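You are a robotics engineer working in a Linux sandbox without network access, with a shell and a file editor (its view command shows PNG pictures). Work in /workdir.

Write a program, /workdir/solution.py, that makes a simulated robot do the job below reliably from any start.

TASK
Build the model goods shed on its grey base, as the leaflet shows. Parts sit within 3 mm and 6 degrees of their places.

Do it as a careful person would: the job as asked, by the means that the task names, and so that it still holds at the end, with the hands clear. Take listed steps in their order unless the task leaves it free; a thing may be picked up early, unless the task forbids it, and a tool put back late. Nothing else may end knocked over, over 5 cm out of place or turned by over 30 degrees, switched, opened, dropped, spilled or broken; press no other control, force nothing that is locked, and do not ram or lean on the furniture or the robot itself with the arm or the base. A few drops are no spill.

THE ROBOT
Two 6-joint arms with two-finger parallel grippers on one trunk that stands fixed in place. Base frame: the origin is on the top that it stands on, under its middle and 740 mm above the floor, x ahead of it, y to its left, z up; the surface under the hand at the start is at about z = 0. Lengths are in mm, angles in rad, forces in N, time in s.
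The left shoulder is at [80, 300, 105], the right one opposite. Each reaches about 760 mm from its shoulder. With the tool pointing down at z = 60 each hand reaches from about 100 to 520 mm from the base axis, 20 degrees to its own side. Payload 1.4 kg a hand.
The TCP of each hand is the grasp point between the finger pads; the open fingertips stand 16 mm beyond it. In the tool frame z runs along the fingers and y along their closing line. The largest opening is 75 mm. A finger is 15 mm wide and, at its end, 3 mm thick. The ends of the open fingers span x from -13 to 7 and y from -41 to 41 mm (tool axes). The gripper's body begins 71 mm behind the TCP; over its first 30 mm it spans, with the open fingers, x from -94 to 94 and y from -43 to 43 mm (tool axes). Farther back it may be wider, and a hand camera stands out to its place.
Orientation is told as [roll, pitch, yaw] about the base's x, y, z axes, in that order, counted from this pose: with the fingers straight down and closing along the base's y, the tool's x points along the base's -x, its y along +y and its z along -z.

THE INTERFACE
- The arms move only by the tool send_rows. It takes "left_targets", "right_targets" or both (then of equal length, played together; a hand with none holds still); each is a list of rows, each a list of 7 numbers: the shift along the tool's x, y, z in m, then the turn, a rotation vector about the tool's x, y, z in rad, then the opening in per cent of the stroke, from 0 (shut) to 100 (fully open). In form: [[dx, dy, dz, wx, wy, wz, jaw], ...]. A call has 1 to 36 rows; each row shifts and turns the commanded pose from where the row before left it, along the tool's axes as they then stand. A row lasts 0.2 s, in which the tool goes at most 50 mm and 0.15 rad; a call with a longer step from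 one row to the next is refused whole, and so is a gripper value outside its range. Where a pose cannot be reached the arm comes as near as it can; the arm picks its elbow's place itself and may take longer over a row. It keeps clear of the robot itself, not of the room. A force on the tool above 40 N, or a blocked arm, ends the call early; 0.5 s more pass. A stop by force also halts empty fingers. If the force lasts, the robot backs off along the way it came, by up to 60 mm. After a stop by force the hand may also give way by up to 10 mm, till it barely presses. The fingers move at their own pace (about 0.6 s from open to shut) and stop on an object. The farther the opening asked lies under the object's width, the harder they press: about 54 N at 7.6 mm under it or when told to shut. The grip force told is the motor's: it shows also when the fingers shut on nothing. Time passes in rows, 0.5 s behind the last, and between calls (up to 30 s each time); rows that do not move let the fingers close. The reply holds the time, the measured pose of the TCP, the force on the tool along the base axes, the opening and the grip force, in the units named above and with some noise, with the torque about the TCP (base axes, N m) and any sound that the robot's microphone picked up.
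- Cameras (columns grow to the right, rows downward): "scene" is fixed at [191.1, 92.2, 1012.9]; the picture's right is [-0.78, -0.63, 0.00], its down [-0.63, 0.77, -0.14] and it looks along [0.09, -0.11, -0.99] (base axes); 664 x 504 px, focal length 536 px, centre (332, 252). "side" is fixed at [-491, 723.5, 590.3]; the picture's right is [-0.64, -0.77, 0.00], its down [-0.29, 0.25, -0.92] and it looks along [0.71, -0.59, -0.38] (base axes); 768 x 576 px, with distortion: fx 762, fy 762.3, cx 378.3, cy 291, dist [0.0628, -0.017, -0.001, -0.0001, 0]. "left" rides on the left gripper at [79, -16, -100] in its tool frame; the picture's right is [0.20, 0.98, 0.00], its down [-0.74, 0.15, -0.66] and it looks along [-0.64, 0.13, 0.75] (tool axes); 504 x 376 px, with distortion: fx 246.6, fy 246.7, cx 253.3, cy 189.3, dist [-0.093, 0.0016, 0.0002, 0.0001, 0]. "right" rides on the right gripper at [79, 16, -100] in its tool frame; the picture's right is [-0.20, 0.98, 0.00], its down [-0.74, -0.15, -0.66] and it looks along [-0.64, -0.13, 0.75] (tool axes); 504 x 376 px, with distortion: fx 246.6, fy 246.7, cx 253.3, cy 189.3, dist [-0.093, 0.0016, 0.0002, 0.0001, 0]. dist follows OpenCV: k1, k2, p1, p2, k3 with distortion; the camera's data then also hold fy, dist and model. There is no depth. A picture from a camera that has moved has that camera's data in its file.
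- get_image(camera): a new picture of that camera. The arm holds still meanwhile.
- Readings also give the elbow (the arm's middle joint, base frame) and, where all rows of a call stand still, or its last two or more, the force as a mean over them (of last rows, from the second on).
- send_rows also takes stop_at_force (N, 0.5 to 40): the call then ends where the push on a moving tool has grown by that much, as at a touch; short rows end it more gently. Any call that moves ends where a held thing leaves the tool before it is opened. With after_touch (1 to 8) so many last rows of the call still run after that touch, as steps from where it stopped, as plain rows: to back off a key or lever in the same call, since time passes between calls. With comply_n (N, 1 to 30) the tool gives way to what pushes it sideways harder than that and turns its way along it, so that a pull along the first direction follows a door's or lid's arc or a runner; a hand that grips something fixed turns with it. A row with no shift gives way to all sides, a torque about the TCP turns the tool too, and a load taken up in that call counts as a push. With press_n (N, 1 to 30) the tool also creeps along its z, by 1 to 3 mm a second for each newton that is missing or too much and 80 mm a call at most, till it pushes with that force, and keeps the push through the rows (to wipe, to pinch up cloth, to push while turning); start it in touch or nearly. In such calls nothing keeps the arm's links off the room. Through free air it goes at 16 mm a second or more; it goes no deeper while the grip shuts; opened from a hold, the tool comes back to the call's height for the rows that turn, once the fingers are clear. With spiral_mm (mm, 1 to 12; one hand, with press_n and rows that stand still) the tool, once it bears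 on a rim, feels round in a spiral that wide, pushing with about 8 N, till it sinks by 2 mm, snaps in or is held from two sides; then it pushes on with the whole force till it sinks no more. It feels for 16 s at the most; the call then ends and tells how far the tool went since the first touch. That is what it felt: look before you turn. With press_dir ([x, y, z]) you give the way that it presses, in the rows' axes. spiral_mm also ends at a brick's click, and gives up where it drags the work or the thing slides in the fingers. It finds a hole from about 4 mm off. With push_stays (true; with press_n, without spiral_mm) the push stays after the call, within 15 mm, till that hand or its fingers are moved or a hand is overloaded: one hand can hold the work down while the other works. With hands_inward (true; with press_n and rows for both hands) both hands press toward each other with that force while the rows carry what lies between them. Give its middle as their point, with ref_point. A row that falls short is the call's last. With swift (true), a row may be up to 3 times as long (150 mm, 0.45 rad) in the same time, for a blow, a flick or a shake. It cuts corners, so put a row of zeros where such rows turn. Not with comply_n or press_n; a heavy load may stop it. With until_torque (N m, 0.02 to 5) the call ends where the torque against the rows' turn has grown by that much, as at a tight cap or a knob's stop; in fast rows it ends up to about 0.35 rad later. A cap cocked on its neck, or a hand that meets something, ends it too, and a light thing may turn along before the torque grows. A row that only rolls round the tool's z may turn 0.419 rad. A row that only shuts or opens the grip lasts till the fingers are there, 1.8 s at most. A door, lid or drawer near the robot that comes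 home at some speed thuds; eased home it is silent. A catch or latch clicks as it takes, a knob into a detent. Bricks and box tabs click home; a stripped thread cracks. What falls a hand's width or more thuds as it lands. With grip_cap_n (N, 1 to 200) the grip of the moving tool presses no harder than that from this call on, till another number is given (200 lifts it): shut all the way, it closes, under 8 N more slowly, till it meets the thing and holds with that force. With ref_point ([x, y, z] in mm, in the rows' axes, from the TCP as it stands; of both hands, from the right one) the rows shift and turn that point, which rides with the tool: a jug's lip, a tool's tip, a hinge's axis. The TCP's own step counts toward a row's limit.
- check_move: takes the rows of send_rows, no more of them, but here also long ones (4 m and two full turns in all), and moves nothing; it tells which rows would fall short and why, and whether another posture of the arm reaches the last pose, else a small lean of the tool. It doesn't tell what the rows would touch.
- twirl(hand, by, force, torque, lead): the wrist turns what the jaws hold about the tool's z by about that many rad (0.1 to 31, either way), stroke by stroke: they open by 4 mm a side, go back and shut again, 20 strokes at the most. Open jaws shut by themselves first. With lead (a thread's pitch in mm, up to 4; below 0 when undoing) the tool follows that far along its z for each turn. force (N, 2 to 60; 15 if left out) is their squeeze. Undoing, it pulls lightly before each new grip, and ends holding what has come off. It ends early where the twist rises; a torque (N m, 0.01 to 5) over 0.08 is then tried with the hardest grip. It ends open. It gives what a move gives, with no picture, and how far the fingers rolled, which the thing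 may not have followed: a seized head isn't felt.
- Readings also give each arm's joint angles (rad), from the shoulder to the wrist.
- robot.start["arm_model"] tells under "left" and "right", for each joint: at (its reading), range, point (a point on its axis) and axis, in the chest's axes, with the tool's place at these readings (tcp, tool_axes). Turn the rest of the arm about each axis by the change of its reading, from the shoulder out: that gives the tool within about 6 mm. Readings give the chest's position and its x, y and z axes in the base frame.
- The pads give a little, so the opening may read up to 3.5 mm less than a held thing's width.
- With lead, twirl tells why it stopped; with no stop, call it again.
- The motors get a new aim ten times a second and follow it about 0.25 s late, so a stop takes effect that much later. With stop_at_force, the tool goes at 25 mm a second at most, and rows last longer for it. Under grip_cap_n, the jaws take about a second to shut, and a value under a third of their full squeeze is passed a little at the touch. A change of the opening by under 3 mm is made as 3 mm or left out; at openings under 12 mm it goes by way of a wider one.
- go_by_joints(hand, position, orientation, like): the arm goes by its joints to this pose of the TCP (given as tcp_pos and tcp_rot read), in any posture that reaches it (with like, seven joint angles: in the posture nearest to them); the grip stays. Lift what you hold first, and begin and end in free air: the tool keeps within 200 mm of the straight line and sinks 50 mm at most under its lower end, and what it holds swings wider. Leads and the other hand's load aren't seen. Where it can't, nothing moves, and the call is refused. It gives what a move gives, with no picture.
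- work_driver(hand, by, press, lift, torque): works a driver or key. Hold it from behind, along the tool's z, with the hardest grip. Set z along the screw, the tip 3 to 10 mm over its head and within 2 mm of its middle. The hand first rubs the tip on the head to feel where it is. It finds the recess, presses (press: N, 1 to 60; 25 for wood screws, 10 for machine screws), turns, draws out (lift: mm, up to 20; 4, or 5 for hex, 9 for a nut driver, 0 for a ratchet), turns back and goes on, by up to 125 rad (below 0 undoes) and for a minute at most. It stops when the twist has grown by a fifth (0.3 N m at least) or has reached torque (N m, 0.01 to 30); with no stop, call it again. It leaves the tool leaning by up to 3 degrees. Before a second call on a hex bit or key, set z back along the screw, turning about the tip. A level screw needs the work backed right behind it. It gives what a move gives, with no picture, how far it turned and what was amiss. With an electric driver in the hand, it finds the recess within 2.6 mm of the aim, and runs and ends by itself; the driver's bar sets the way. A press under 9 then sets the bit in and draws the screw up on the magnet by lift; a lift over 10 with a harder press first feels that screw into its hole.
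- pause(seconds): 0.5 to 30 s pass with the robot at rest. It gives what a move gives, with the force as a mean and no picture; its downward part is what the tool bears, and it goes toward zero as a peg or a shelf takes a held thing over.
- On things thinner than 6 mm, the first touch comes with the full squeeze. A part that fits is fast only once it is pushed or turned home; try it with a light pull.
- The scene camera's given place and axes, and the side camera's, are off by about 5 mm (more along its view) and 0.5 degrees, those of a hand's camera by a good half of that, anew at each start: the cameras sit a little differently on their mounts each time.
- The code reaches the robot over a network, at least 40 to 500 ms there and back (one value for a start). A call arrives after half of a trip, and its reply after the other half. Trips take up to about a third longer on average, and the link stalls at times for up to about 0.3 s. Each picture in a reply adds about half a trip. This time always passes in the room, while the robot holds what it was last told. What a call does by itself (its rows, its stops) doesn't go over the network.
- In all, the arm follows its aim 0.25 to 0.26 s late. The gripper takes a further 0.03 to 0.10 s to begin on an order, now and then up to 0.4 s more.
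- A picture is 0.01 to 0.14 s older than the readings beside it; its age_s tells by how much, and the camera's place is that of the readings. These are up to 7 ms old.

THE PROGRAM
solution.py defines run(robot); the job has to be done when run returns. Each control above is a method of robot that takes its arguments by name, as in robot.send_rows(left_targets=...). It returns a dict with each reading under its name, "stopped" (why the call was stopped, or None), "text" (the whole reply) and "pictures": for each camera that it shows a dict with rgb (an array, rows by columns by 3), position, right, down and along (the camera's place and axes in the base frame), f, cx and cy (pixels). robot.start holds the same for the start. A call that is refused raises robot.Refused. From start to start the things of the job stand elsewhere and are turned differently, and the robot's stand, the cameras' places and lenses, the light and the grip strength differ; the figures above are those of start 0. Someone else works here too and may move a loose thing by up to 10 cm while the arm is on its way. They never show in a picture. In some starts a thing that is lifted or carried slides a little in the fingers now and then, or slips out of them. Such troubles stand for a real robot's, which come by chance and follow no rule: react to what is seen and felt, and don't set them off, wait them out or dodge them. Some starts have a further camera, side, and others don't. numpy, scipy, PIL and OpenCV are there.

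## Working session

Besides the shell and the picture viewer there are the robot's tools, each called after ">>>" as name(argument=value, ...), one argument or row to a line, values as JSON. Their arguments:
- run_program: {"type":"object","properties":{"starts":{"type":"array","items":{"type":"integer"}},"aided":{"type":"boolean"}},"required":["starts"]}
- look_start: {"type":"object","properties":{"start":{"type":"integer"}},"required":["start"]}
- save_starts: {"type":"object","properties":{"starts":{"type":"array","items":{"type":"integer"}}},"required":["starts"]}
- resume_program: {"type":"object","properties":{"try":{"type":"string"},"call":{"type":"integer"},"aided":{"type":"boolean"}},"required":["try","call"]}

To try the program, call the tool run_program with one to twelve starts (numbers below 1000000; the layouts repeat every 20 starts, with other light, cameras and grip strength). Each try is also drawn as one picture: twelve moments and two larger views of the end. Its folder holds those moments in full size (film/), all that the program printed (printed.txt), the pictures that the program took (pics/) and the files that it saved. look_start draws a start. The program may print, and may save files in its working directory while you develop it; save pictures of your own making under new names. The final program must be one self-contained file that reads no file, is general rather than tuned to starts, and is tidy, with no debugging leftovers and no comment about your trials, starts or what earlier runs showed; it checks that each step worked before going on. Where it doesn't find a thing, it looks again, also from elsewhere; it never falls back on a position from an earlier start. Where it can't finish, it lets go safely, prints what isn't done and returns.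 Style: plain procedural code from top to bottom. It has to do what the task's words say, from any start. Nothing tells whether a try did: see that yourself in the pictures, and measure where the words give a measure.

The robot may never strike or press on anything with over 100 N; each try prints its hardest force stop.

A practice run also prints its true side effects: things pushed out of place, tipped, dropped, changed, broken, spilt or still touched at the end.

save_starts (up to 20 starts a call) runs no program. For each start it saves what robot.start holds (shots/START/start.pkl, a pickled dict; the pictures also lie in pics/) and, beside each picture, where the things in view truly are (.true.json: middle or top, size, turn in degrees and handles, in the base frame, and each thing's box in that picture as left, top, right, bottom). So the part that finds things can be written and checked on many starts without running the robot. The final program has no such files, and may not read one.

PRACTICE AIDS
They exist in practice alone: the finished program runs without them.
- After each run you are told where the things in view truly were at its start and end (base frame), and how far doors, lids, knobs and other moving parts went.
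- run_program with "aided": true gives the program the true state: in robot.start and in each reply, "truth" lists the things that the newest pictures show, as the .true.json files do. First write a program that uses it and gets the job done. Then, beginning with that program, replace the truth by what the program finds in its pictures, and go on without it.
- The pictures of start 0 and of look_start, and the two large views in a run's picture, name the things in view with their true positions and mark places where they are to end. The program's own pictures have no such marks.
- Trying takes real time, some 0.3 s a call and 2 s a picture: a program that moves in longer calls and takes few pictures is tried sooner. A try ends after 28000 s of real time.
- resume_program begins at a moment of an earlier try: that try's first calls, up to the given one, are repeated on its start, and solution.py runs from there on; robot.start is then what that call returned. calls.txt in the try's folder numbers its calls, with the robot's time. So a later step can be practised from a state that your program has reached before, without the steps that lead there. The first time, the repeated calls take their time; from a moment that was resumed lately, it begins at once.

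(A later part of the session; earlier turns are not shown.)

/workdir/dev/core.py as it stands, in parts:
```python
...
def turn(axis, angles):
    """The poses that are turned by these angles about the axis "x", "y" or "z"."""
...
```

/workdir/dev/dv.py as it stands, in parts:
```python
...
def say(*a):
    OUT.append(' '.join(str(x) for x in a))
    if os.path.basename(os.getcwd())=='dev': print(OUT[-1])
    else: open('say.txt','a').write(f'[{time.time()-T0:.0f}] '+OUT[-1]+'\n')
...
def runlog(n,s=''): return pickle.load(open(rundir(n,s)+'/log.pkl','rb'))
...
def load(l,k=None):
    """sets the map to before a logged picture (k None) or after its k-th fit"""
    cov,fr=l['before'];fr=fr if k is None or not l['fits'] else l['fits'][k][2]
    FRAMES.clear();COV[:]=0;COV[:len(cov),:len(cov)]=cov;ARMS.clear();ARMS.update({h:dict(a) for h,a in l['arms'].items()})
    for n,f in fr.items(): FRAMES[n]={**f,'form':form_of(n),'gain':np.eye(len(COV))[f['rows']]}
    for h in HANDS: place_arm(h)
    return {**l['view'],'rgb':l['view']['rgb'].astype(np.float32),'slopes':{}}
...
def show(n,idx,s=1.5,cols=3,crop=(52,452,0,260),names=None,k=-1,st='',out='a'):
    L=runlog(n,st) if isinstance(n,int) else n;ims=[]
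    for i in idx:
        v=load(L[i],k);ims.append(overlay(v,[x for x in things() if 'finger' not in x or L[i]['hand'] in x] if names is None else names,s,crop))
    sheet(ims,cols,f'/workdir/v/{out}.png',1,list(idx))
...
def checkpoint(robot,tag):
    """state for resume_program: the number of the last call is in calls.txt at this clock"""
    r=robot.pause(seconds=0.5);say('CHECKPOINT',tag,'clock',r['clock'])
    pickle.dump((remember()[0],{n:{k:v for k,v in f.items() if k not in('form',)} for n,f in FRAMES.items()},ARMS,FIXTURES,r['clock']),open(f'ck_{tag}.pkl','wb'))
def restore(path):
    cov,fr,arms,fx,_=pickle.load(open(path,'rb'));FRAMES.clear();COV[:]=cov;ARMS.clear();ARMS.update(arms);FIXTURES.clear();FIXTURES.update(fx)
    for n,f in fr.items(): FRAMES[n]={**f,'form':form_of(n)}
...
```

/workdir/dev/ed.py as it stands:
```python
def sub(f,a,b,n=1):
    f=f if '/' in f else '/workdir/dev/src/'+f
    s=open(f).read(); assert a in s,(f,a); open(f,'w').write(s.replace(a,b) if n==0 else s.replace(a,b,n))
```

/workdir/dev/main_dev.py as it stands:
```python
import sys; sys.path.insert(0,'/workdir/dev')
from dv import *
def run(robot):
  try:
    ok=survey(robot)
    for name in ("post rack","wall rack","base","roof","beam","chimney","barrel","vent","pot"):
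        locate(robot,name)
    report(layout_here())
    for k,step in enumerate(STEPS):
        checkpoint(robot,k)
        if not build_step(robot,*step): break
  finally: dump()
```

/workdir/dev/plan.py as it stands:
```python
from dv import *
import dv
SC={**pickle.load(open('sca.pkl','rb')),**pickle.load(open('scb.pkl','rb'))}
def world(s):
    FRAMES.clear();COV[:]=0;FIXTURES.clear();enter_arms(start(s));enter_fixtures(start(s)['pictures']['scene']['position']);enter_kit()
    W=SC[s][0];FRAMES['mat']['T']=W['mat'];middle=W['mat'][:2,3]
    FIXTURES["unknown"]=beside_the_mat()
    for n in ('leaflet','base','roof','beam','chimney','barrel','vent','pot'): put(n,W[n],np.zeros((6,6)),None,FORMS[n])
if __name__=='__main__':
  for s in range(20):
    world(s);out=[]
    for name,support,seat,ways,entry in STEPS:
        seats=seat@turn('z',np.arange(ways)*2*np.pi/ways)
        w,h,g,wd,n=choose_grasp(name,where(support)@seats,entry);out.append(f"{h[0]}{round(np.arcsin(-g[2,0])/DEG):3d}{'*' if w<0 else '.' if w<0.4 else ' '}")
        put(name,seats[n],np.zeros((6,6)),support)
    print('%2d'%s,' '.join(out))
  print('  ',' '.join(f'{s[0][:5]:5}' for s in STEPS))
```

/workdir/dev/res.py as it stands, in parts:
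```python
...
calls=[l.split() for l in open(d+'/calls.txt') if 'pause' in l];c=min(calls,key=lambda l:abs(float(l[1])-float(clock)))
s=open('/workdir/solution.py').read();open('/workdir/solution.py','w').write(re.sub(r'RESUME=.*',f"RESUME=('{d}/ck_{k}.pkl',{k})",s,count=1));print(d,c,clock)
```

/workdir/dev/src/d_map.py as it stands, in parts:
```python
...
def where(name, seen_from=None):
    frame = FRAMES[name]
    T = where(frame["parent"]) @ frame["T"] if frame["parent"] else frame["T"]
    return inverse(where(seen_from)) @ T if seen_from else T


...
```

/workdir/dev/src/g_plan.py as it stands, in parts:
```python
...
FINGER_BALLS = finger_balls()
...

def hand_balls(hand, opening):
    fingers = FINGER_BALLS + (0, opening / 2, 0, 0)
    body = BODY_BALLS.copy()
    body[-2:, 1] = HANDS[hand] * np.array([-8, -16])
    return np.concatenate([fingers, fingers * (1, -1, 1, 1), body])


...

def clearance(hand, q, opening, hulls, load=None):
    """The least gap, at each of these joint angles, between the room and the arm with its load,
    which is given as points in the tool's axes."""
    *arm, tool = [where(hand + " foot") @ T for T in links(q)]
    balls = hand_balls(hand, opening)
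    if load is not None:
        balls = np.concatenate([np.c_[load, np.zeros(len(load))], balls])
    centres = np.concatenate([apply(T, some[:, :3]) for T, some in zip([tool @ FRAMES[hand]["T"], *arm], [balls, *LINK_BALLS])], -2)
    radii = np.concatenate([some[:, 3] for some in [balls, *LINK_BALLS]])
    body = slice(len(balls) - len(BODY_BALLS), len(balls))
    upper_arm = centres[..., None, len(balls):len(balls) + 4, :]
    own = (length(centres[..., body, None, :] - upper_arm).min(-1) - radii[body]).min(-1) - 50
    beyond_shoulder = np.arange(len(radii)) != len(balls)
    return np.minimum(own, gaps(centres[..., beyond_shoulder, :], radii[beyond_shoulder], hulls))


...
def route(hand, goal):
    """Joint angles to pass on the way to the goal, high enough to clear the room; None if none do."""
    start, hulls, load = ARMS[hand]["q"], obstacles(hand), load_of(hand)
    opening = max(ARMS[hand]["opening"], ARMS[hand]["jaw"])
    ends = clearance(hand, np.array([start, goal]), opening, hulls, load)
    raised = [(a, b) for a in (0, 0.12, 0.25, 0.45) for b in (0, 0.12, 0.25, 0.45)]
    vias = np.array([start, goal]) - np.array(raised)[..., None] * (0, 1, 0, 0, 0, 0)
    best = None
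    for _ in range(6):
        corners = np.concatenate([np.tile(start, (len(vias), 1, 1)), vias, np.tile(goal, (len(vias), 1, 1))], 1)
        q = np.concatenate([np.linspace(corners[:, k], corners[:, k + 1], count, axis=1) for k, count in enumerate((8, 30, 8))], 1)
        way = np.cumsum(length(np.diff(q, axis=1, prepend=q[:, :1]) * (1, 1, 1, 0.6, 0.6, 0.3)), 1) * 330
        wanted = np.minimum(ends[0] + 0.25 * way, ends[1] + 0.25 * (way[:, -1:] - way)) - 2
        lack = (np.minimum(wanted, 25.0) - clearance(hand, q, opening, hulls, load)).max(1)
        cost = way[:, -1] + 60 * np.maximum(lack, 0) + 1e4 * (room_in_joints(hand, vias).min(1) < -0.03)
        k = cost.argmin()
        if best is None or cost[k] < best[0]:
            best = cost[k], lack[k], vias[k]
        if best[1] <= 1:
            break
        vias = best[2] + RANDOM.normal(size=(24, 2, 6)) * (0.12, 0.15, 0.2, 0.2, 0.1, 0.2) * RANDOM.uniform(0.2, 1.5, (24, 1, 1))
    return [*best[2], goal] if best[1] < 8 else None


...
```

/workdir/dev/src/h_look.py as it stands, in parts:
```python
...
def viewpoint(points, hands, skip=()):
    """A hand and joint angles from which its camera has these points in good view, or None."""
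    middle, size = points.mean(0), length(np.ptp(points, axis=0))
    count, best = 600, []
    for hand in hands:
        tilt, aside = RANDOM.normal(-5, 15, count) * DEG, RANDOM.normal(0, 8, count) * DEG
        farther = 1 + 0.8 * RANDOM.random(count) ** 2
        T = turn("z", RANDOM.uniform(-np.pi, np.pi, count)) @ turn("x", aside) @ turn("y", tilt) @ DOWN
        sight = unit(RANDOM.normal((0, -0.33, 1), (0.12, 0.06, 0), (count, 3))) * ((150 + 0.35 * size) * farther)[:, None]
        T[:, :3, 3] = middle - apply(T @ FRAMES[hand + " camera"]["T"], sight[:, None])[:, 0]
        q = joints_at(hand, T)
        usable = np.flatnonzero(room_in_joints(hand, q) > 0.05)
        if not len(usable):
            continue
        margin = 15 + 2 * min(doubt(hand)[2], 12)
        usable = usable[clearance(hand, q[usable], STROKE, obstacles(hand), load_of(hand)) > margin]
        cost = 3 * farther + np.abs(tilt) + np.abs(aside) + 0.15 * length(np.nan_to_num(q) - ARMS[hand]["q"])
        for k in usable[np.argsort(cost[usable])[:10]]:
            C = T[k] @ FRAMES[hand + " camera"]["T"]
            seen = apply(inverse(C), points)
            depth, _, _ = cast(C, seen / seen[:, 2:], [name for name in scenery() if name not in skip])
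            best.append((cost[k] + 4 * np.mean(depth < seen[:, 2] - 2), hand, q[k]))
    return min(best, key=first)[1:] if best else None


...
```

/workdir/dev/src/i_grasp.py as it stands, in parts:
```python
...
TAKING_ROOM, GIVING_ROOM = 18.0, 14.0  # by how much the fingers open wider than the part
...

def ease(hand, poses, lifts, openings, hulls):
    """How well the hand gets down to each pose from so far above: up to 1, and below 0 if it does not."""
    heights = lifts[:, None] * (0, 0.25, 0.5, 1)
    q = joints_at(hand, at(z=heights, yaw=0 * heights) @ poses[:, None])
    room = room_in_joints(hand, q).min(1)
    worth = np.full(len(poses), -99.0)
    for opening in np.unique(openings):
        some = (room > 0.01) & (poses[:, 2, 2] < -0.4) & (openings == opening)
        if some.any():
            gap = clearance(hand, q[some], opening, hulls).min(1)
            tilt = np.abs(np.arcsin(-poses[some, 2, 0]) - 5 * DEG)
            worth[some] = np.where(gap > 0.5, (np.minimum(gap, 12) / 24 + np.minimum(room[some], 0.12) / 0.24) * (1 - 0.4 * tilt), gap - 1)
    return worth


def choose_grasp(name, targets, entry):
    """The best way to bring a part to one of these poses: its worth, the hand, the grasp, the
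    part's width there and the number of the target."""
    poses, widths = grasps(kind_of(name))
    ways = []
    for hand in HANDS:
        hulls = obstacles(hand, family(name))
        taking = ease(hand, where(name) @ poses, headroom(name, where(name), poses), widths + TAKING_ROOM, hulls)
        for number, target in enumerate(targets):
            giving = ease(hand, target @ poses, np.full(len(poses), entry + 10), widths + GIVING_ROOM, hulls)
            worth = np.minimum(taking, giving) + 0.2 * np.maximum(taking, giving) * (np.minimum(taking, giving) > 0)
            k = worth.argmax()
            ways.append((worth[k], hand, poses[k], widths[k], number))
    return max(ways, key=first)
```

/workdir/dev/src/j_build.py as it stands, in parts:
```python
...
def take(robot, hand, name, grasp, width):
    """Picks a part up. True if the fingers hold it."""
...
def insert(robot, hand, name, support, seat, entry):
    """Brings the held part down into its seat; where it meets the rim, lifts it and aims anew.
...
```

View /workdir/v/a.png

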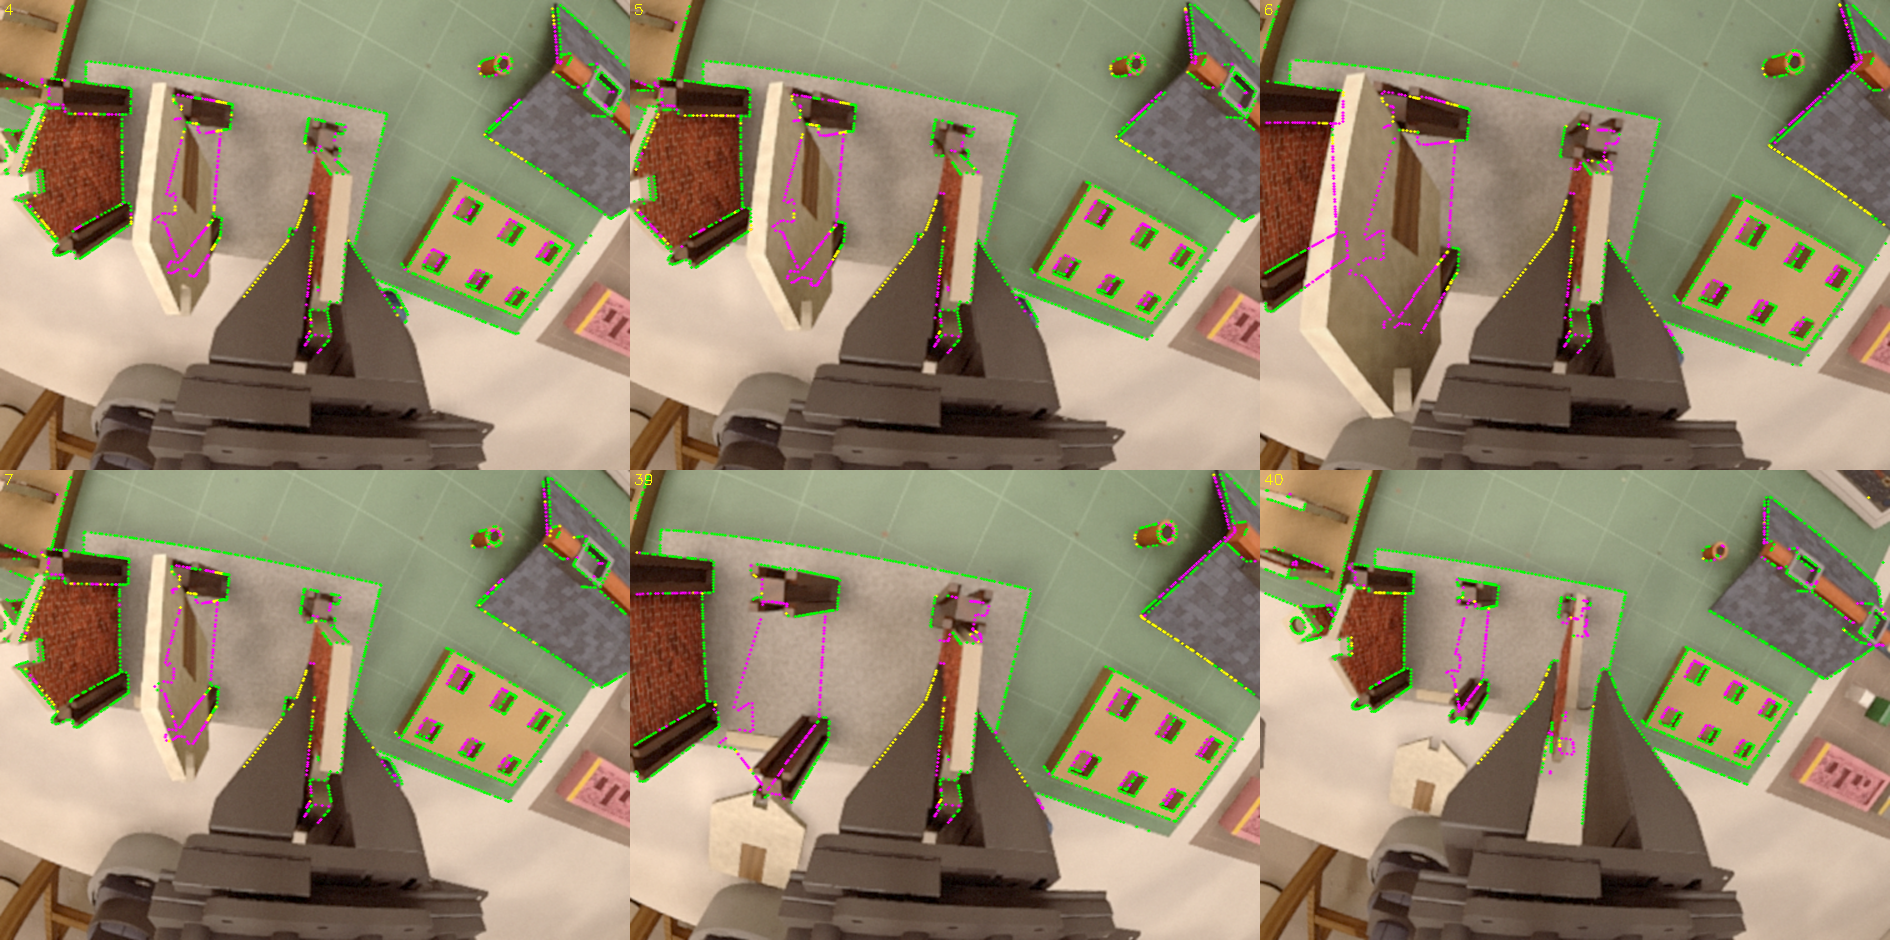

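View /workdir/runs/016_start107/film.png

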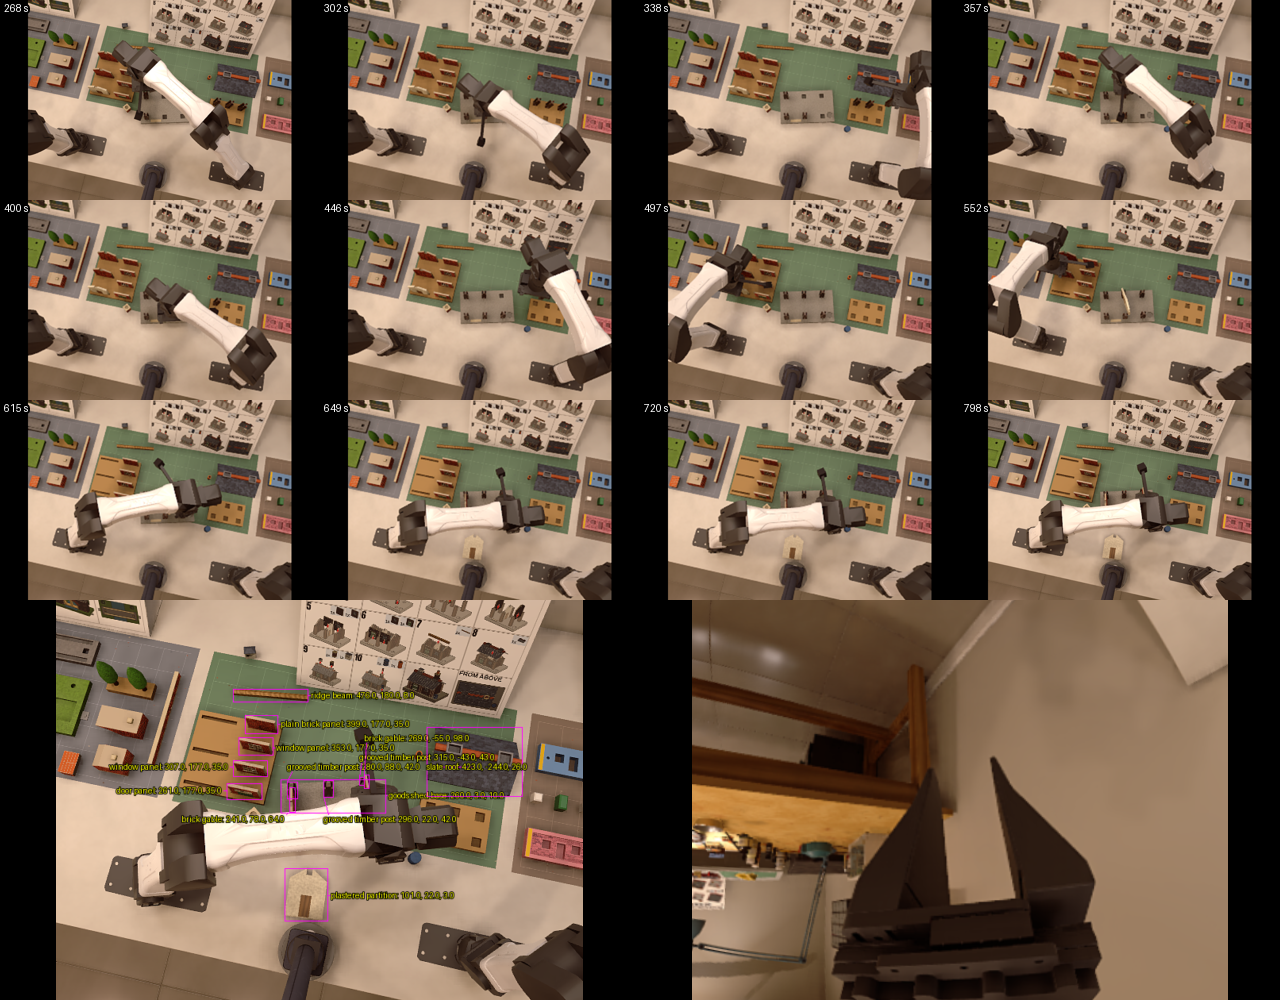

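```bash
cd /workdir/dev; python - <<'E'
from dv import *
L=runlog(16);n=len(L);print(n)
show(L,[2,3,8,9,10,11],s=1.0,cols=3,crop=None,names=[])
E
head -30 ../runs/016_start107/calls.txt | tail -2; grep -n -A14 '^234 ' ../runs/016_start107/calls.txt; grep -v -e '  fit' ../runs/016_start107/say.txt | head -20 | cut -c1-150
```

```text
41
29 155.4 s send_rows
30 163.5 s send_rows
234:234 583.7 s pause
235-235 585.0 s pause
236-236 590.0 s send_rows
237-237 590.3 s get_image
238-238 594.3 s send_rows
239-239 594.6 s get_image
240-240 597.0 s send_rows
241-241 597.3 s get_image
242-242 599.3 s send_rows
243-243 601.6 s send_rows
244-244 603.3 s send_rows
245-245 606.8 s send_rows
246-246 614.8 s send_rows
247-247 617.2 s send_rows
248-248 617.5 s get_image
[204] CHECKPOINT 8 clock 585.0
[204] STEP gable 2 left 0.63 tilt -20 [-8.  0. 42.]
[204] route left -> True 0.0s
[206] pass_through left -> True 2.0s
[207]   approach 80.19864119292058 [ 0.05  0.86  1.17 -0.43  0.71 -0.16] [0.47 0.39 0.72 0.21 0.21 0.21]
[207]   approach 0 [-26.49   1.53  76.85  -0.43   0.71  -0.16] [0.47 0.39 0.72 0.21 0.21 0.21]
[210]   approach 0 [-1.15  3.14  3.17 -0.59  0.31 -0.19] [0.3  0.27 0.69 0.2  0.2  0.2 ]
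[211]   approach 0 [-0.3   1.4   0.   -0.19  0.23 -0.03] [0.29 0.26 0.69 0.19 0.19 0.2 ]
[215]   opening 5.2 5.5
[215]   grip [-0.79 -0.    0.2   0.    0.06  0.  ] [0.94 0.15 0.82 0.3  0.31 0.4 ]
[218] take left gable 2 -> True 13.9s
[218] route left -> True 0.0s
[226] pass_through left -> True 8.0s
[228]   high [ 1.98  1.4  89.02  0.1  -0.86  0.2 ] grip [-0.45  0.05  0.03  0.14  0.06  0.04]
[231]   low by readings [ 2.19 -1.96 60.92 -0.64 -0.58 -0.32]
[232]   low [ 1.21 -1.4  60.74 -0.83 -0.62 -0.25] [0.35 0.3  0.33 0.21 0.28 0.24] grip [-0.41  0.07  0.03  0.14  0.05  0.03]
[237]   by readings [ 1.09 -0.28 51.98 -0.17 -0.27 -0.19]
[238]   seen [ 0.18  0.43 51.9  -0.28 -0.25 -0.18] grip [-0.39  0.07  0.03  0.15  0.08  0.02]
[244]   by readings [-2.37  0.03 14.49  0.95  1.88 -0.16]
[246]   seen [-2.41  0.66 15.48  0.91  2.   -0.36] grip [-0.35  0.07  0.05  0.16  0.09  0.  ]
```

View /workdir/v/a.png

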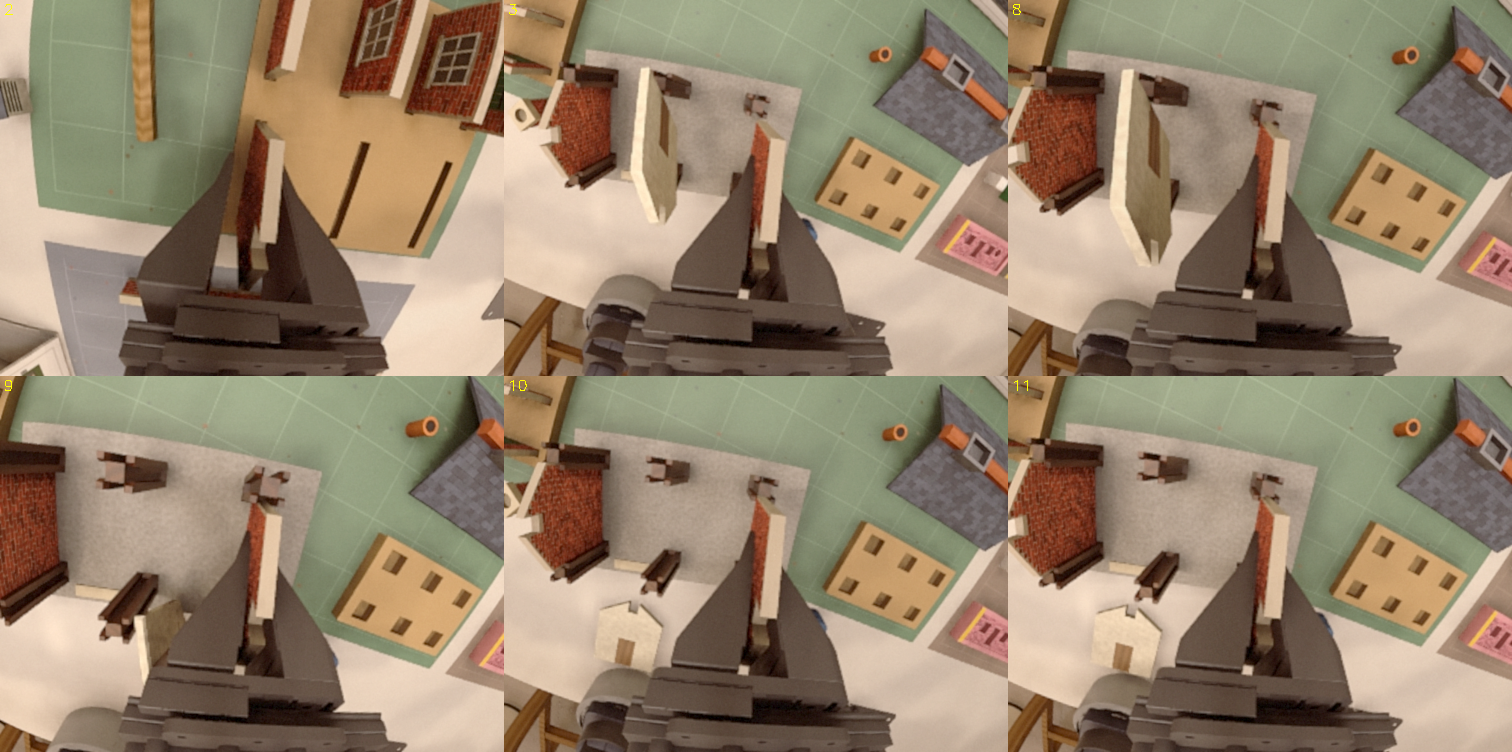

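```bash
cd /workdir/dev; cp ../solution.py main_dev.py; python - <<'E'
from dv import *
L=runlog(16)
for i in (2,3):
    load(L[i],-1);print(ARMS['left']['q'],where('left')[:3,3])
load(L[2],-1);q0=ARMS['left']['q'];load(L[3],-1);q1=ARMS['left']['q']
E
cat > ../solution.py <<'E'
def run(robot):
    robot.get_image(camera="side")
    robot.get_image(camera="scene")
E
```

```text
[ 0.15  0.42  1.76  1.03 -0.34  1.42] [409.62 254.72  46.3 ]
[-1.21  0.52  1.17  1.41  0.32 -1.69] [288.87 -56.41 148.81]
```

>>> resume_program(
  try="016_start107",
  call=245,
)

```text
start 107: the program ran to its end; ended at 608 s after 2 calls; force stops 0; side effects: gs gable2 is still touched; picture: runs/017_start107/film.png
truly, at the start (base frame, mm): goods shed base middle [259.0, 3.0, 10.0], turned -76.0 degrees; grooved timber post middle [260.0, -177.0, 41.0], turned -90.0 degrees; grooved timber post middle [260.0, -225.0, 41.0], turned -90.0 degrees; grooved timber post middle [260.0, -273.0, 41.0], turned -90.0 degrees; grooved timber post middle [310.0, -177.0, 41.0], turned -90.0 degrees; grooved timber post middle [310.0, -225.0, 41.0], turned -90.0 degrees; grooved timber post middle [310.0, -273.0, 41.0], turned -90.0 degrees; door panel middle [261.0, 177.0, 35.0], turned -90.0 degrees; window panel middle [307.0, 177.0, 35.0], turned -90.0 degrees; window panel middle [353.0, 177.0, 35.0], turned -90.0 degrees; plain brick panel middle [399.0, 177.0, 35.0], turned -90.0 degrees; plastered partition middle [261.0, 267.0, 50.0], turned -90.0 degrees; brick gable middle [330.0, 267.0, 50.0], turned -90.0 degrees; brick gable middle [400.0, 267.0, 50.0], turned -90.0 degrees; ridge beam middle [476.0, 180.0, 8.0], turned 97.0 degrees; slate roof middle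 [423.0, -244.0, 26.0], turned -90.0 degrees
truly, at the end (base frame, mm): goods shed base middle [259.0, 3.0, 10.0], turned -76.0 degrees; grooved timber post middle [217.0, 1.0, 43.0], turned -76.0 degrees; grooved timber post middle [279.0, 89.0, 42.0], turned 15.0 degrees; grooved timber post middle [201.0, 69.0, 42.0], turned 14.0 degrees; grooved timber post middle [313.0, -43.0, 42.0], turned -76.0 degrees; grooved timber post middle [235.0, -63.0, 42.0], turned 104.0 degrees; grooved timber post middle [297.0, 24.0, 43.0], turned 14.0 degrees; door panel middle [261.0, 177.0, 35.0], turned -90.0 degrees; window panel middle [307.0, 177.0, 35.0], turned -90.0 degrees; window panel middle [353.0, 177.0, 35.0], turned -90.0 degrees; plain brick panel middle [399.0, 177.0, 35.0], turned -90.0 degrees; plastered partition middle [255.0, 6.0, 100.0], turned -154.0 degrees; brick gable middle [241.0, 79.0, 64.0], turned -165.0 degrees; brick gable middle [399.0, 268.0, 136.0], turned -90.0 degrees; ridge beam middle [476.0, 180.0, 8.0], turned 97.0 degrees; slate roof middle [423.0, -244.0, 26.0], turned -90.0 degrees
```

```bash
cd /workdir/dev; cat > ../solution.py <<'E'
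import sys; sys.path.insert(0,'/workdir/dev')
from dv import *
RESUME=('/workdir/runs/015_start107/ck_8.pkl',8)
def run(robot):
    restore(RESUME[0]);checkpoint(robot,8)
    orig=robot.send_rows
    class R:
        Refused=robot.Refused
        def __getattr__(s,k): return getattr(robot,k)
        def send_rows(s,**k):
            key=[x for x in k if x.endswith('targets')][0];rows=k[key]
            for i in range(0,len(rows),4):
                r=orig(**{**k,key:rows[i:i+4]})
                t=robot.get_image(camera='scene')
                say(r['clock'],r['left_tcp_pos'],r['left_opening'],[(x['centre'],x['yaw']) for x in t['truth'] if 'partition' in x['name']] if isinstance(t['truth'],list) else t['truth'])
            return r
    name,support,seat,ways,entry=STEPS[8]
    seats = seat @ turn("z", np.arange(ways) * 2 * np.pi / ways)
    worth, hand, grasp, width, number = choose_grasp(name, where(support) @ seats, entry)
    take(R(), hand, name, grasp, width)
E
```

```text
(no output)
```

>>> resume_program(
  try="015_start107",
  call=234,
  aided=true,
)

```text
start 107: the program ran to its end; ended at 629 s after 43 calls; force stops 0; side effects: gs gable2 is still touched; picture: runs/018_start107/film.png
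truly, at the start (base frame, mm): goods shed base middle [259.0, 3.0, 10.0], turned -76.0 degrees; grooved timber post middle [260.0, -177.0, 41.0], turned -90.0 degrees; grooved timber post middle [260.0, -225.0, 41.0], turned -90.0 degrees; grooved timber post middle [260.0, -273.0, 41.0], turned -90.0 degrees; grooved timber post middle [310.0, -177.0, 41.0], turned -90.0 degrees; grooved timber post middle [310.0, -225.0, 41.0], turned -90.0 degrees; grooved timber post middle [310.0, -273.0, 41.0], turned -90.0 degrees; door panel middle [261.0, 177.0, 35.0], turned -90.0 degrees; window panel middle [307.0, 177.0, 35.0], turned -90.0 degrees; window panel middle [353.0, 177.0, 35.0], turned -90.0 degrees; plain brick panel middle [399.0, 177.0, 35.0], turned -90.0 degrees; plastered partition middle [261.0, 267.0, 50.0], turned -90.0 degrees; brick gable middle [330.0, 267.0, 50.0], turned -90.0 degrees; brick gable middle [400.0, 267.0, 50.0], turned -90.0 degrees; ridge beam middle [476.0, 180.0, 8.0], turned 97.0 degrees; slate roof middle [423.0, -244.0, 26.0], turned -90.0 degrees
truly, at the end (base frame, mm): goods shed base middle [259.0, 3.0, 10.0], turned -76.0 degrees; grooved timber post middle [217.0, 1.0, 43.0], turned -76.0 degrees; grooved timber post middle [279.0, 89.0, 42.0], turned 15.0 degrees; grooved timber post middle [201.0, 69.0, 42.0], turned 14.0 degrees; grooved timber post middle [313.0, -43.0, 42.0], turned -76.0 degrees; grooved timber post middle [235.0, -63.0, 42.0], turned 104.0 degrees; grooved timber post middle [297.0, 24.0, 43.0], turned 14.0 degrees; door panel middle [261.0, 177.0, 35.0], turned -90.0 degrees; window panel middle [307.0, 177.0, 35.0], turned -90.0 degrees; window panel middle [353.0, 177.0, 35.0], turned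 -90.0 degrees; plain brick panel middle [399.0, 177.0, 35.0], turned -90.0 degrees; plastered partition middle [255.0, 6.0, 100.0], turned -154.0 degrees; brick gable middle [241.0, 79.0, 64.0], turned -165.0 degrees; brick gable middle [399.0, 267.0, 153.0], turned -90.0 degrees; ridge beam middle [476.0, 180.0, 8.0], turned 97.0 degrees; slate roof middle [423.0, -244.0, 26.0], turned -90.0 degrees
```

```bash
cd /workdir; grep -v '  fit' runs/018_start107/say.txt | cut -c1-200
```

```text
[1] CHECKPOINT 8 clock 585.0
[1] route left -> True 0.0s
[2] 586.8 [249.0, 95.5, 153.5] 23.2 [([255.0, 6.0, 100.0], -154.0)]
[5] 588.9 [310.7, 134.3, 141.9] 23.2 [([255.0, 6.0, 100.0], -154.0)]
[7] 591.1 [366.6, 196.9, 131.5] 23.2 [([255.0, 6.0, 100.0], -154.0)]
[8] 593.2 [400.6, 258.6, 124.7] 23.2 [([255.0, 6.0, 100.0], -154.0)]
[9] 595.3 [400.6, 257.5, 125.4] 23.2 [([255.0, 6.0, 100.0], -154.0)]
[9] pass_through left -> True 8.6s
[11]   approach 80.19864119292058 [ 1.68  1.72  2.17 -0.47  0.61 -0.16] [0.47 0.39 0.72 0.21 0.21 0.21]
[11]   approach 0 [-24.99   2.44  77.8   -0.47   0.61  -0.16] [0.47 0.39 0.72 0.21 0.21 0.21]
[12] 598.5 [399.3, 256.2, 95.2] 23.2 [([255.0, 6.0, 100.0], -154.0)]
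[14] 600.6 [397.2, 255.6, 57.7] 23.2 [([255.0, 6.0, 100.0], -154.0)]
[15] 602.8 [399.5, 255.5, 46.0] 23.2 [([255.0, 6.0, 100.0], -154.0)]
[16]   approach 0 [ 0.18  0.37  2.74 -0.31  0.46  0.48] [0.3  0.26 0.69 0.19 0.2  0.2 ]
[18] 605.9 [400.9, 255.1, 45.3] 23.2 [([255.0, 6.0, 100.0], -154.0)]
[19] 607.4 [400.6, 255.0, 45.0] 23.2 [([255.0, 6.0, 100.0], -154.0)]
[20]   approach 0 [-0.15  1.42  1.38 -0.62  0.3   0.06] [0.29 0.24 0.69 0.18 0.2  0.2 ]
[22] 610.5 [399.6, 253.9, 44.8] 23.2 [([255.0, 6.0, 100.0], -154.0)]
[23] 612.0 [399.6, 253.8, 44.9] 23.2 [([255.0, 6.0, 100.0], -154.0)]
[24]   approach 0 [-1.14  1.37  1.   -0.54  0.28 -0.09] [0.29 0.24 0.69 0.18 0.19 0.19]
[25] 614.7 [400.4, 253.9, 44.7] 23.2 [([255.0, 6.0, 100.0], -154.0)]
[28] 617.8 [398.6, 253.6, 45.1] 5.2 [([255.0, 6.0, 100.0], -154.0)]
[30] 620.0 [398.6, 253.5, 45.1] 5.2 [([255.0, 6.0, 100.0], -154.0)]
[30]   opening 5.2 5.5
[30]   grip [-1.31  0.    1.13 -0.    0.19 -0.  ] [0.94 0.15 0.82 0.3  0.31 0.4 ]
[32] 622.1 [399.3, 253.6, 77.0] 5.2 [([255.0, 6.0, 100.0], -154.0)]
[34] 624.2 [400.9, 254.0, 123.2] 5.2 [([255.0, 6.0, 100.0], -154.0)]
[36] 626.4 [398.0, 252.9, 148.2] 5.2 [([255.0, 6.0, 100.0], -154.0)]
[38] 628.0 [398.0, 252.9, 148.4] 5.2 [([255.0, 6.0, 100.0], -154.0)]
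[38] take left gable 2 -> True 36.7s
```

```bash
cd /workdir/dev; python - <<'E'
from ed import sub
sub('g_plan.py','''def hand_balls(hand, opening):
    fingers = FINGER_BALLS + (0, opening / 2, 0, 0)
''','''def hand_balls(hand, openings):
    fingers = np.concatenate([FINGER_BALLS + (0, opening / 2, 0, 0) for opening in openings])
''')
sub('g_plan.py','def clearance(hand, q, opening, hulls, load=None):','def clearance(hand, q, openings, hulls, load=None):')
sub('g_plan.py','balls = hand_balls(hand, opening)','balls = hand_balls(hand, openings)')
sub('g_plan.py','''opening = max(ARMS[hand]["opening"], ARMS[hand]["jaw"])
    ends = clearance(hand, np.array([start, goal]), opening, hulls, load)''','''openings = [max(ARMS[hand]["opening"], ARMS[hand]["jaw"])]
    ends = clearance(hand, np.array([start, goal]), openings, hulls, load)''')
sub('g_plan.py','clearance(hand, q, opening, hulls, load)).max(1)','clearance(hand, q, openings, hulls, load)).max(1)')
sub('h_look.py','q[usable], STROKE, obst','q[usable], [STROKE], obst')
sub('i_grasp.py','def ease(hand, poses, lifts, openings, hulls):','def ease(hand, poses, lifts, widths, wider, hulls):')
sub('i_grasp.py','''    for opening in np.unique(openings):
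        some = (room > 0.01) & (poses[:, 2, 2] < -0.4) & (openings == opening)''','''    for width in np.unique(widths):
        some = (room > 0.01) & (poses[:, 2, 2] < -0.4) & (widths == width)''')
sub('i_grasp.py','clearance(hand, q[some], opening, hulls)','clearance(hand, q[some], (width, width + wider), hulls)')
sub('i_grasp.py','widths + TAKING_ROOM','widths, TAKING_ROOM')
sub('i_grasp.py','widths + GIVING_ROOM','widths, GIVING_ROOM')
E
cp main_dev.py ../solution.py; sed -i 's/^RESUME=.*/RESUME=None/' ../solution.py; time python plan.py
```

```text
 0 r 10  r 10  r 10  r 10  r 20  r 10  r 40  r 40  l 20  l 30  r 20  r 40  l 30  l 20  r-20  l 60* r 20  l-20  r-30 
 1 r 10  r 10  r 10  r 10  r 10  r 10  l 10  l 10  l 20  l 20  l 20  l 20  l 20  l 10  r 10  l 30  r 10  r-10. r 50 
 2 r 10  r 10  r  0  r 10  r 10  r  0  l 20  r 40  l 20  r 30  r 20  r 20  r 20  l-20  r 10  l 30  l 30  l  0  l 50 
 3 r 10  r 10  r 10  r 10  r 10  r 10  l 10  l 10  l 20  l 20  l 20  l 20  l 20  l 10  r 10  r 20  l 10  r 50  r-30 
 4 r  0  r 10  r 10  r 10  r 10  r 10  l 20  l 10  l 20  l 30  r 20  l 20  l 20  l 10  r 10  r 10  r 20  r-20  r 50 
 5 r 10  r 10  r 10  r 10  r 10  r 10  l 20  l 20  l 10  l 40. r 20  r 20  l 20  l 30  r 10  r 10  r 20  r  0* r-30 
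 6 r 10  r 10  r 10  r 10  r 10  r 10  l 10  l 10  r 50. l 20  l 30  l 40  r 30  l 50* r 20  r 20  r 50  r 50  r-30 
 7 r 10  r 10  r 10  r 10  r 10  r 10  l 10  l 10  l 20  l 20  l 20  l 20  l 20  l  0  r 10  r 10  l 20  l  0  l-30 
 8 r 10  r 10  r 10  r 10  r 10  r  0  r 40  l 10  l-30  l 20  l 20  l 20  l 20  l 10  r 10  l 30  l-20* r-10  r-30 
 9 r 10  r 10  r 10  r 10  r 10  r 10  l 20  l 10  r 50. l 20  l 20  r 20  l 30  l 10  r 10  l 40  r 20  r 50  r 50 
10 r  0  r  0  r 10  r 10  r 10  r 10  l 20  l 10  r 40  l 20  r 20  l 20  l 20  l 10  l  0* r 10  r 10  r-10  r-30 
11 r 10  r 10  r 10  r 10  r 10  r 10  r 40  r 40  l 10  l 20  r 20  l 20  l 20  l 10  r 10  l 20  r 10  r-10  l-40 
12 r 10  r 10  r 10  r 10  r  0  r 10  r 10  r 10  r 10  r 20  r 20  r 20  r 20  r 10  r 10  r 10  r 10  r-10  r-30 
13 r 10  r 10  r 10  r 10  r 10  r 10  l 10  l 10  l 20  l 20  l 20  l 20  l 20  l  0  r 10  l 20  l-40  l  0  l-30 
14 r  0  r 10  r 10  r 10  r 10  r 10  l 20  l 10  l 20  l 30  r 20  r 20  r 20  l 10  r 10  r 20  l 20  r-10  r-30 
15 r 10  r 30  r 10  r 20  r 10  r 10  l 20  l 10  l 30  l 30  r 30  l 20  l 20  l 10  r 20  r 20  l 20  r-10  l-40 
16 r  0  r 10  r 10  r 10  r 10  l 20  l 10  l 10  l 20  l 20  l 20  l 20  l 20  l 10  l 50* l 20  r 20  r  0* l 50 
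17 r 10  r 10  r 10  r 10  r 10  r 10  l 20  l 10  l-20  l 20  r 20  l 20  l 20  l 10  r 20  r 10  r 20  r 50  r-30 
18 r 10  r 10  r 10  r 10  r 10  r 10  r 40  r 40  l 20  l 20  r 20  r 20  l 20  r  0  r 10  r 20  r 10  l-20  l-30 
19 r 10  r 10  r 10  r 10  r 10  r 10  l 20  l 10  l 30  l 20  r 20  l 20  l 20  l 10  r 10  r 20  r 20  r-10  l 50 
   post  post  post  post  post  post  parti gable gable plain windo door  windo beam  roof  chimn vent  barre pot  
real	0m54.171s
user	1m44.069s
sys	0m2.404s
```

>>> run_program(
  starts=[121,132],
)

```text
start 121: the program ran to its end; ended at 457 s after 202 calls; force stops 0; side effects: none; picture: runs/019_start121/film.png
truly, at the start (base frame, mm): goods shed base middle [290.0, -27.0, 10.0], turned -3.0 degrees; grooved timber post middle [260.0, -227.0, 41.0], turned -90.0 degrees; grooved timber post middle [260.0, -275.0, 41.0], turned -90.0 degrees; grooved timber post middle [260.0, -323.0, 41.0], turned -90.0 degrees; grooved timber post middle [310.0, -227.0, 41.0], turned -90.0 degrees; grooved timber post middle [310.0, -275.0, 41.0], turned -90.0 degrees; grooved timber post middle [310.0, -323.0, 41.0], turned -90.0 degrees; door panel middle [261.0, 127.0, 35.0], turned -90.0 degrees; window panel middle [307.0, 127.0, 35.0], turned -90.0 degrees; window panel middle [353.0, 127.0, 35.0], turned -90.0 degrees; plain brick panel middle [399.0, 127.0, 35.0], turned -90.0 degrees; plastered partition middle [261.0, 217.0, 50.0], turned -90.0 degrees; brick gable middle [330.0, 217.0, 50.0], turned -90.0 degrees; brick gable middle [400.0, 217.0, 50.0], turned -90.0 degrees; ridge beam middle [523.0, 240.0, 8.0], turned 131.0 degrees; slate roof middle [439.0, -291.0, 26.0], turned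 92.0 degrees
truly, at the end (base frame, mm): goods shed base middle [290.0, -27.0, 10.0], turned -3.0 degrees; grooved timber post middle [278.0, -67.0, 42.0], turned -3.0 degrees; grooved timber post middle [214.0, 17.0, 42.0], turned -3.0 degrees; grooved timber post middle [210.0, -63.0, 42.0], turned 87.0 degrees; grooved timber post middle [350.0, 10.0, 42.0], turned -94.0 degrees; grooved timber post middle [346.0, -70.0, 42.0], turned -3.0 degrees; grooved timber post middle [282.0, 13.0, 42.0], turned 87.0 degrees; door panel middle [261.0, 127.0, 35.0], turned -90.0 degrees; window panel middle [307.0, 127.0, 35.0], turned -90.0 degrees; window panel middle [353.0, 127.0, 35.0], turned -90.0 degrees; plain brick panel middle [399.0, 127.0, 35.0], turned -90.0 degrees; plastered partition middle [261.0, 217.0, 50.0], turned -90.0 degrees; brick gable middle [330.0, 217.0, 50.0], turned -90.0 degrees; brick gable middle [400.0, 217.0, 50.0], turned -90.0 degrees; ridge beam middle [523.0, 240.0, 8.0], turned 131.0 degrees; slate roof middle [439.0, -291.0, 26.0], turned 92.0 degrees

start 132: the program ran to its end; ended at 490 s after 231 calls; force stops 0; side effects: none; picture: runs/019_start132/film.png
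truly, at the start (base frame, mm): goods shed base middle [118.0, -569.0, 10.0], turned -118.0 degrees; grooved timber post middle [260.0, -527.0, 41.0], turned -90.0 degrees; grooved timber post middle [260.0, -575.0, 41.0], turned -90.0 degrees; grooved timber post middle [260.0, -623.0, 41.0], turned -90.0 degrees; grooved timber post middle [310.0, -527.0, 41.0], turned -90.0 degrees; grooved timber post middle [310.0, -575.0, 41.0], turned -90.0 degrees; grooved timber post middle [310.0, -623.0, 41.0], turned -90.0 degrees; door panel middle [261.0, -173.0, 35.0], turned -90.0 degrees; window panel middle [307.0, -173.0, 35.0], turned -90.0 degrees; window panel middle [353.0, -173.0, 35.0], turned -90.0 degrees; plain brick panel middle [399.0, -173.0, 35.0], turned -90.0 degrees; plastered partition middle [261.0, -83.0, 50.0], turned -90.0 degrees; brick gable middle [330.0, -83.0, 50.0], turned -90.0 degrees; brick gable middle [400.0, -83.0, 50.0], turned -90.0 degrees; ridge beam middle [475.0, -60.0, 8.0], turned -127.0 degrees; slate roof middle [358.0, -372.0, 26.0], turned 37.0 degrees
truly, at the end (base frame, mm): goods shed base middle [118.0, -569.0, 10.0], turned -118.0 degrees; grooved timber post middle [88.0, -541.0, 42.0], turned -118.0 degrees; grooved timber post middle [190.0, -520.0, 42.0], turned -28.0 degrees; grooved timber post middle [120.0, -481.0, 42.0], turned -118.0 degrees; grooved timber post middle [126.0, -639.0, 42.0], turned -119.0 degrees; grooved timber post middle [56.0, -601.0, 42.0], turned -118.0 degrees; grooved timber post middle [158.0, -579.0, 42.0], turned -29.0 degrees; door panel middle [261.0, -173.0, 35.0], turned -90.0 degrees; window panel middle [307.0, -173.0, 35.0], turned -90.0 degrees; window panel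 middle [353.0, -173.0, 35.0], turned -90.0 degrees; plain brick panel middle [399.0, -173.0, 35.0], turned -90.0 degrees; plastered partition middle [123.0, -560.0, 64.0], turned 152.0 degrees; brick gable middle [330.0, -83.0, 50.0], turned -90.0 degrees; brick gable middle [400.0, -83.0, 50.0], turned -90.0 degrees; ridge beam middle [475.0, -60.0, 8.0], turned -127.0 degrees; slate roof middle [358.0, -372.0, 26.0], turned 37.0 degrees
```

```bash
cd /workdir; cat > dev/sm.sh <<'E'
#!/bin/bash
for d in /workdir/runs/$1*; do echo "== $d"; grep -e STEP -e TAPS -e 'seated?' -e 'False' -e 'rack off' -e 'True \[' -e 'NOTE' $d/say.txt | cut -c1-150; tail -3 $d/printed.txt 2>/dev/null; done
E
chmod +x dev/sm.sh; dev/sm.sh 019
```

```text
== /workdir/runs/019_start121
[101] rack off [7.1 2. ] -0.0 wall [ 45.5 450.1] mat [ 98.5 224.8] leaflet [169.   1.]
[101]   base True [-0.5 -0.4] -0.4 0.1
[101]   roof True [-0.3 -0.7] -0.3 -0.1
[101]   beam True [0.7 0.4] -0.3 179.8
[101]   chimney True [490.  28.  -0.] -3 barrel True [ 407. -166.   -0.] -12 vent True [430.  -8.  -0.] -8 pot True [ 224. -142.   -0.] -2
[101] STEP post 1 right 1.16 tilt 10 [ 0.  0. 60.]
[141] TAPS post 1 2
[145]   seated? post 1 [-0.13  0.14  1.93 -0.08 -0.09 -0.23] [0.24 0.96 0.82 0.81 0.21 0.65]
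[146] STEP post 2 right 1.16 tilt 10 [ 0.  0. 60.]
[187] TAPS post 2 2
[192]   seated? post 2 [-0.05  0.01  2.24 -0.56  0.32 -0.27] [0.31 1.05 0.81 0.84 0.27 0.74]
[193] STEP post 3 right 1.16 tilt 10 [ 0.  0. 60.]
[222] TAPS post 3 1
[227]   seated? post 3 [-0.26  0.4   2.23 -0.26  0.25 -0.18] [0.21 1.01 0.83 0.81 0.23 0.79]
[227] STEP post 4 right 1.16 tilt 0 [ 0.  0. 60.]
[258] TAPS post 4 1
[263]   seated? post 4 [-0.17  0.96  2.04  0.12  0.09 -0.51] [0.25 0.93 0.87 0.79 0.25 0.71]
[263] STEP post 5 right 1.16 tilt 10 [ 0.  0. 60.]
[292] TAPS post 5 1
[296]   seated? post 5 [ 0.2   0.15  2.14 -0.51  0.08  0.06] [0.32 1.06 0.79 0.85 0.3  0.87]
[297] STEP post 6 right 1.16 tilt 10 [ 0.  0. 60.]
[336] TAPS post 6 2
[341]   seated? post 6 [ 0.2  -0.15  1.7  -0.27 -0.39 -0.53] [1.05 0.25 0.81 0.23 0.85 0.68]
[342] STEP partition left 1.15 tilt 10 [ 8.  0. 54.]
[362] take left partition -> False 19.7s
[362] build_step partition base -> False 19.8s
== /workdir/runs/019_start132
[12] seek base -> False 4.0s
[55] seek base -> False 3.2s
[58] seek base -> False 3.3s
[152] rack off [-8.3 -1. ] -0.2 wall [ 44.9 450. ] mat [ 97.8 225.3] leaflet [144.   1.]
[152]   base True [-0.2 -0.3] -0.5 -0.3
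[152]   roof True [-0.8  0.4] -0.5 -0.0
[152]   beam True [-0.4  0. ] -0.1 179.7
[152]   chimney True [ 450. -229.   -0.] 19 barrel True [ 406. -626.   -0.] -12 vent True [ 466. -173.   -0.] 62 pot True [ 398. -508.   -0.] -11
[153] STEP post 1 right 1.16 tilt 0 [ 0.  0. 60.]
[182] TAPS post 1 1
[187]   seated? post 1 [-0.12  0.23  1.88  0.12 -0.07 -0.02] [0.39 0.96 0.86 0.81 0.34 0.86]
[187] STEP post 2 right 1.16 tilt 10 [ 0.  0. 60.]
[223] TAPS post 2 2
[227]   seated? post 2 [-0.16  0.13  1.77 -0.33 -0.08 -0.3 ] [0.35 1.04 0.86 0.83 0.34 0.84]
[228] STEP post 3 right 1.16 tilt 0 [ 0.  0. 60.]
[298] TAPS post 3 7
[303]   seated? post 3 [ 0.09  0.1   0.98  0.14 -0.09 -0.37] [0.36 1.   0.86 0.85 0.33 0.73]
[303] STEP post 4 right 1.16 tilt 10 [ 0.  0. 60.]
[329] TAPS post 4 1
[333]   seated? post 4 [-0.28  0.25  1.63 -0.17 -0.01 -0.18] [0.31 1.01 0.75 0.79 0.29 0.66]
[334] STEP post 5 right 1.16 tilt 0 [ 0.  0. 60.]
[363] TAPS post 5 1
[367]   seated? post 5 [ 0.58  0.3   1.49  0.08 -0.38 -0.2 ] [0.31 0.84 0.85 0.71 0.31 0.79]
[368] STEP post 6 right 1.16 tilt 0 [ 0.  0. 60.]
[391] TAPS post 6 1
[395]   seated? post 6 [ 0.05  0.43  1.18  0.24 -0.1  -0.3 ] [0.37 0.95 0.82 0.78 0.33 0.74]
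[396] STEP partition right 1.16 tilt 10 [-8.  0. 66.]
[429] TAPS partition 1
[434]   seated? partition [ 0.5   0.69  0.17  0.21 -0.2  -0.03] [0.7 0.7 1.  1.2 1.2 1.2]
[434] build_step partition base -> False 38.3s
```

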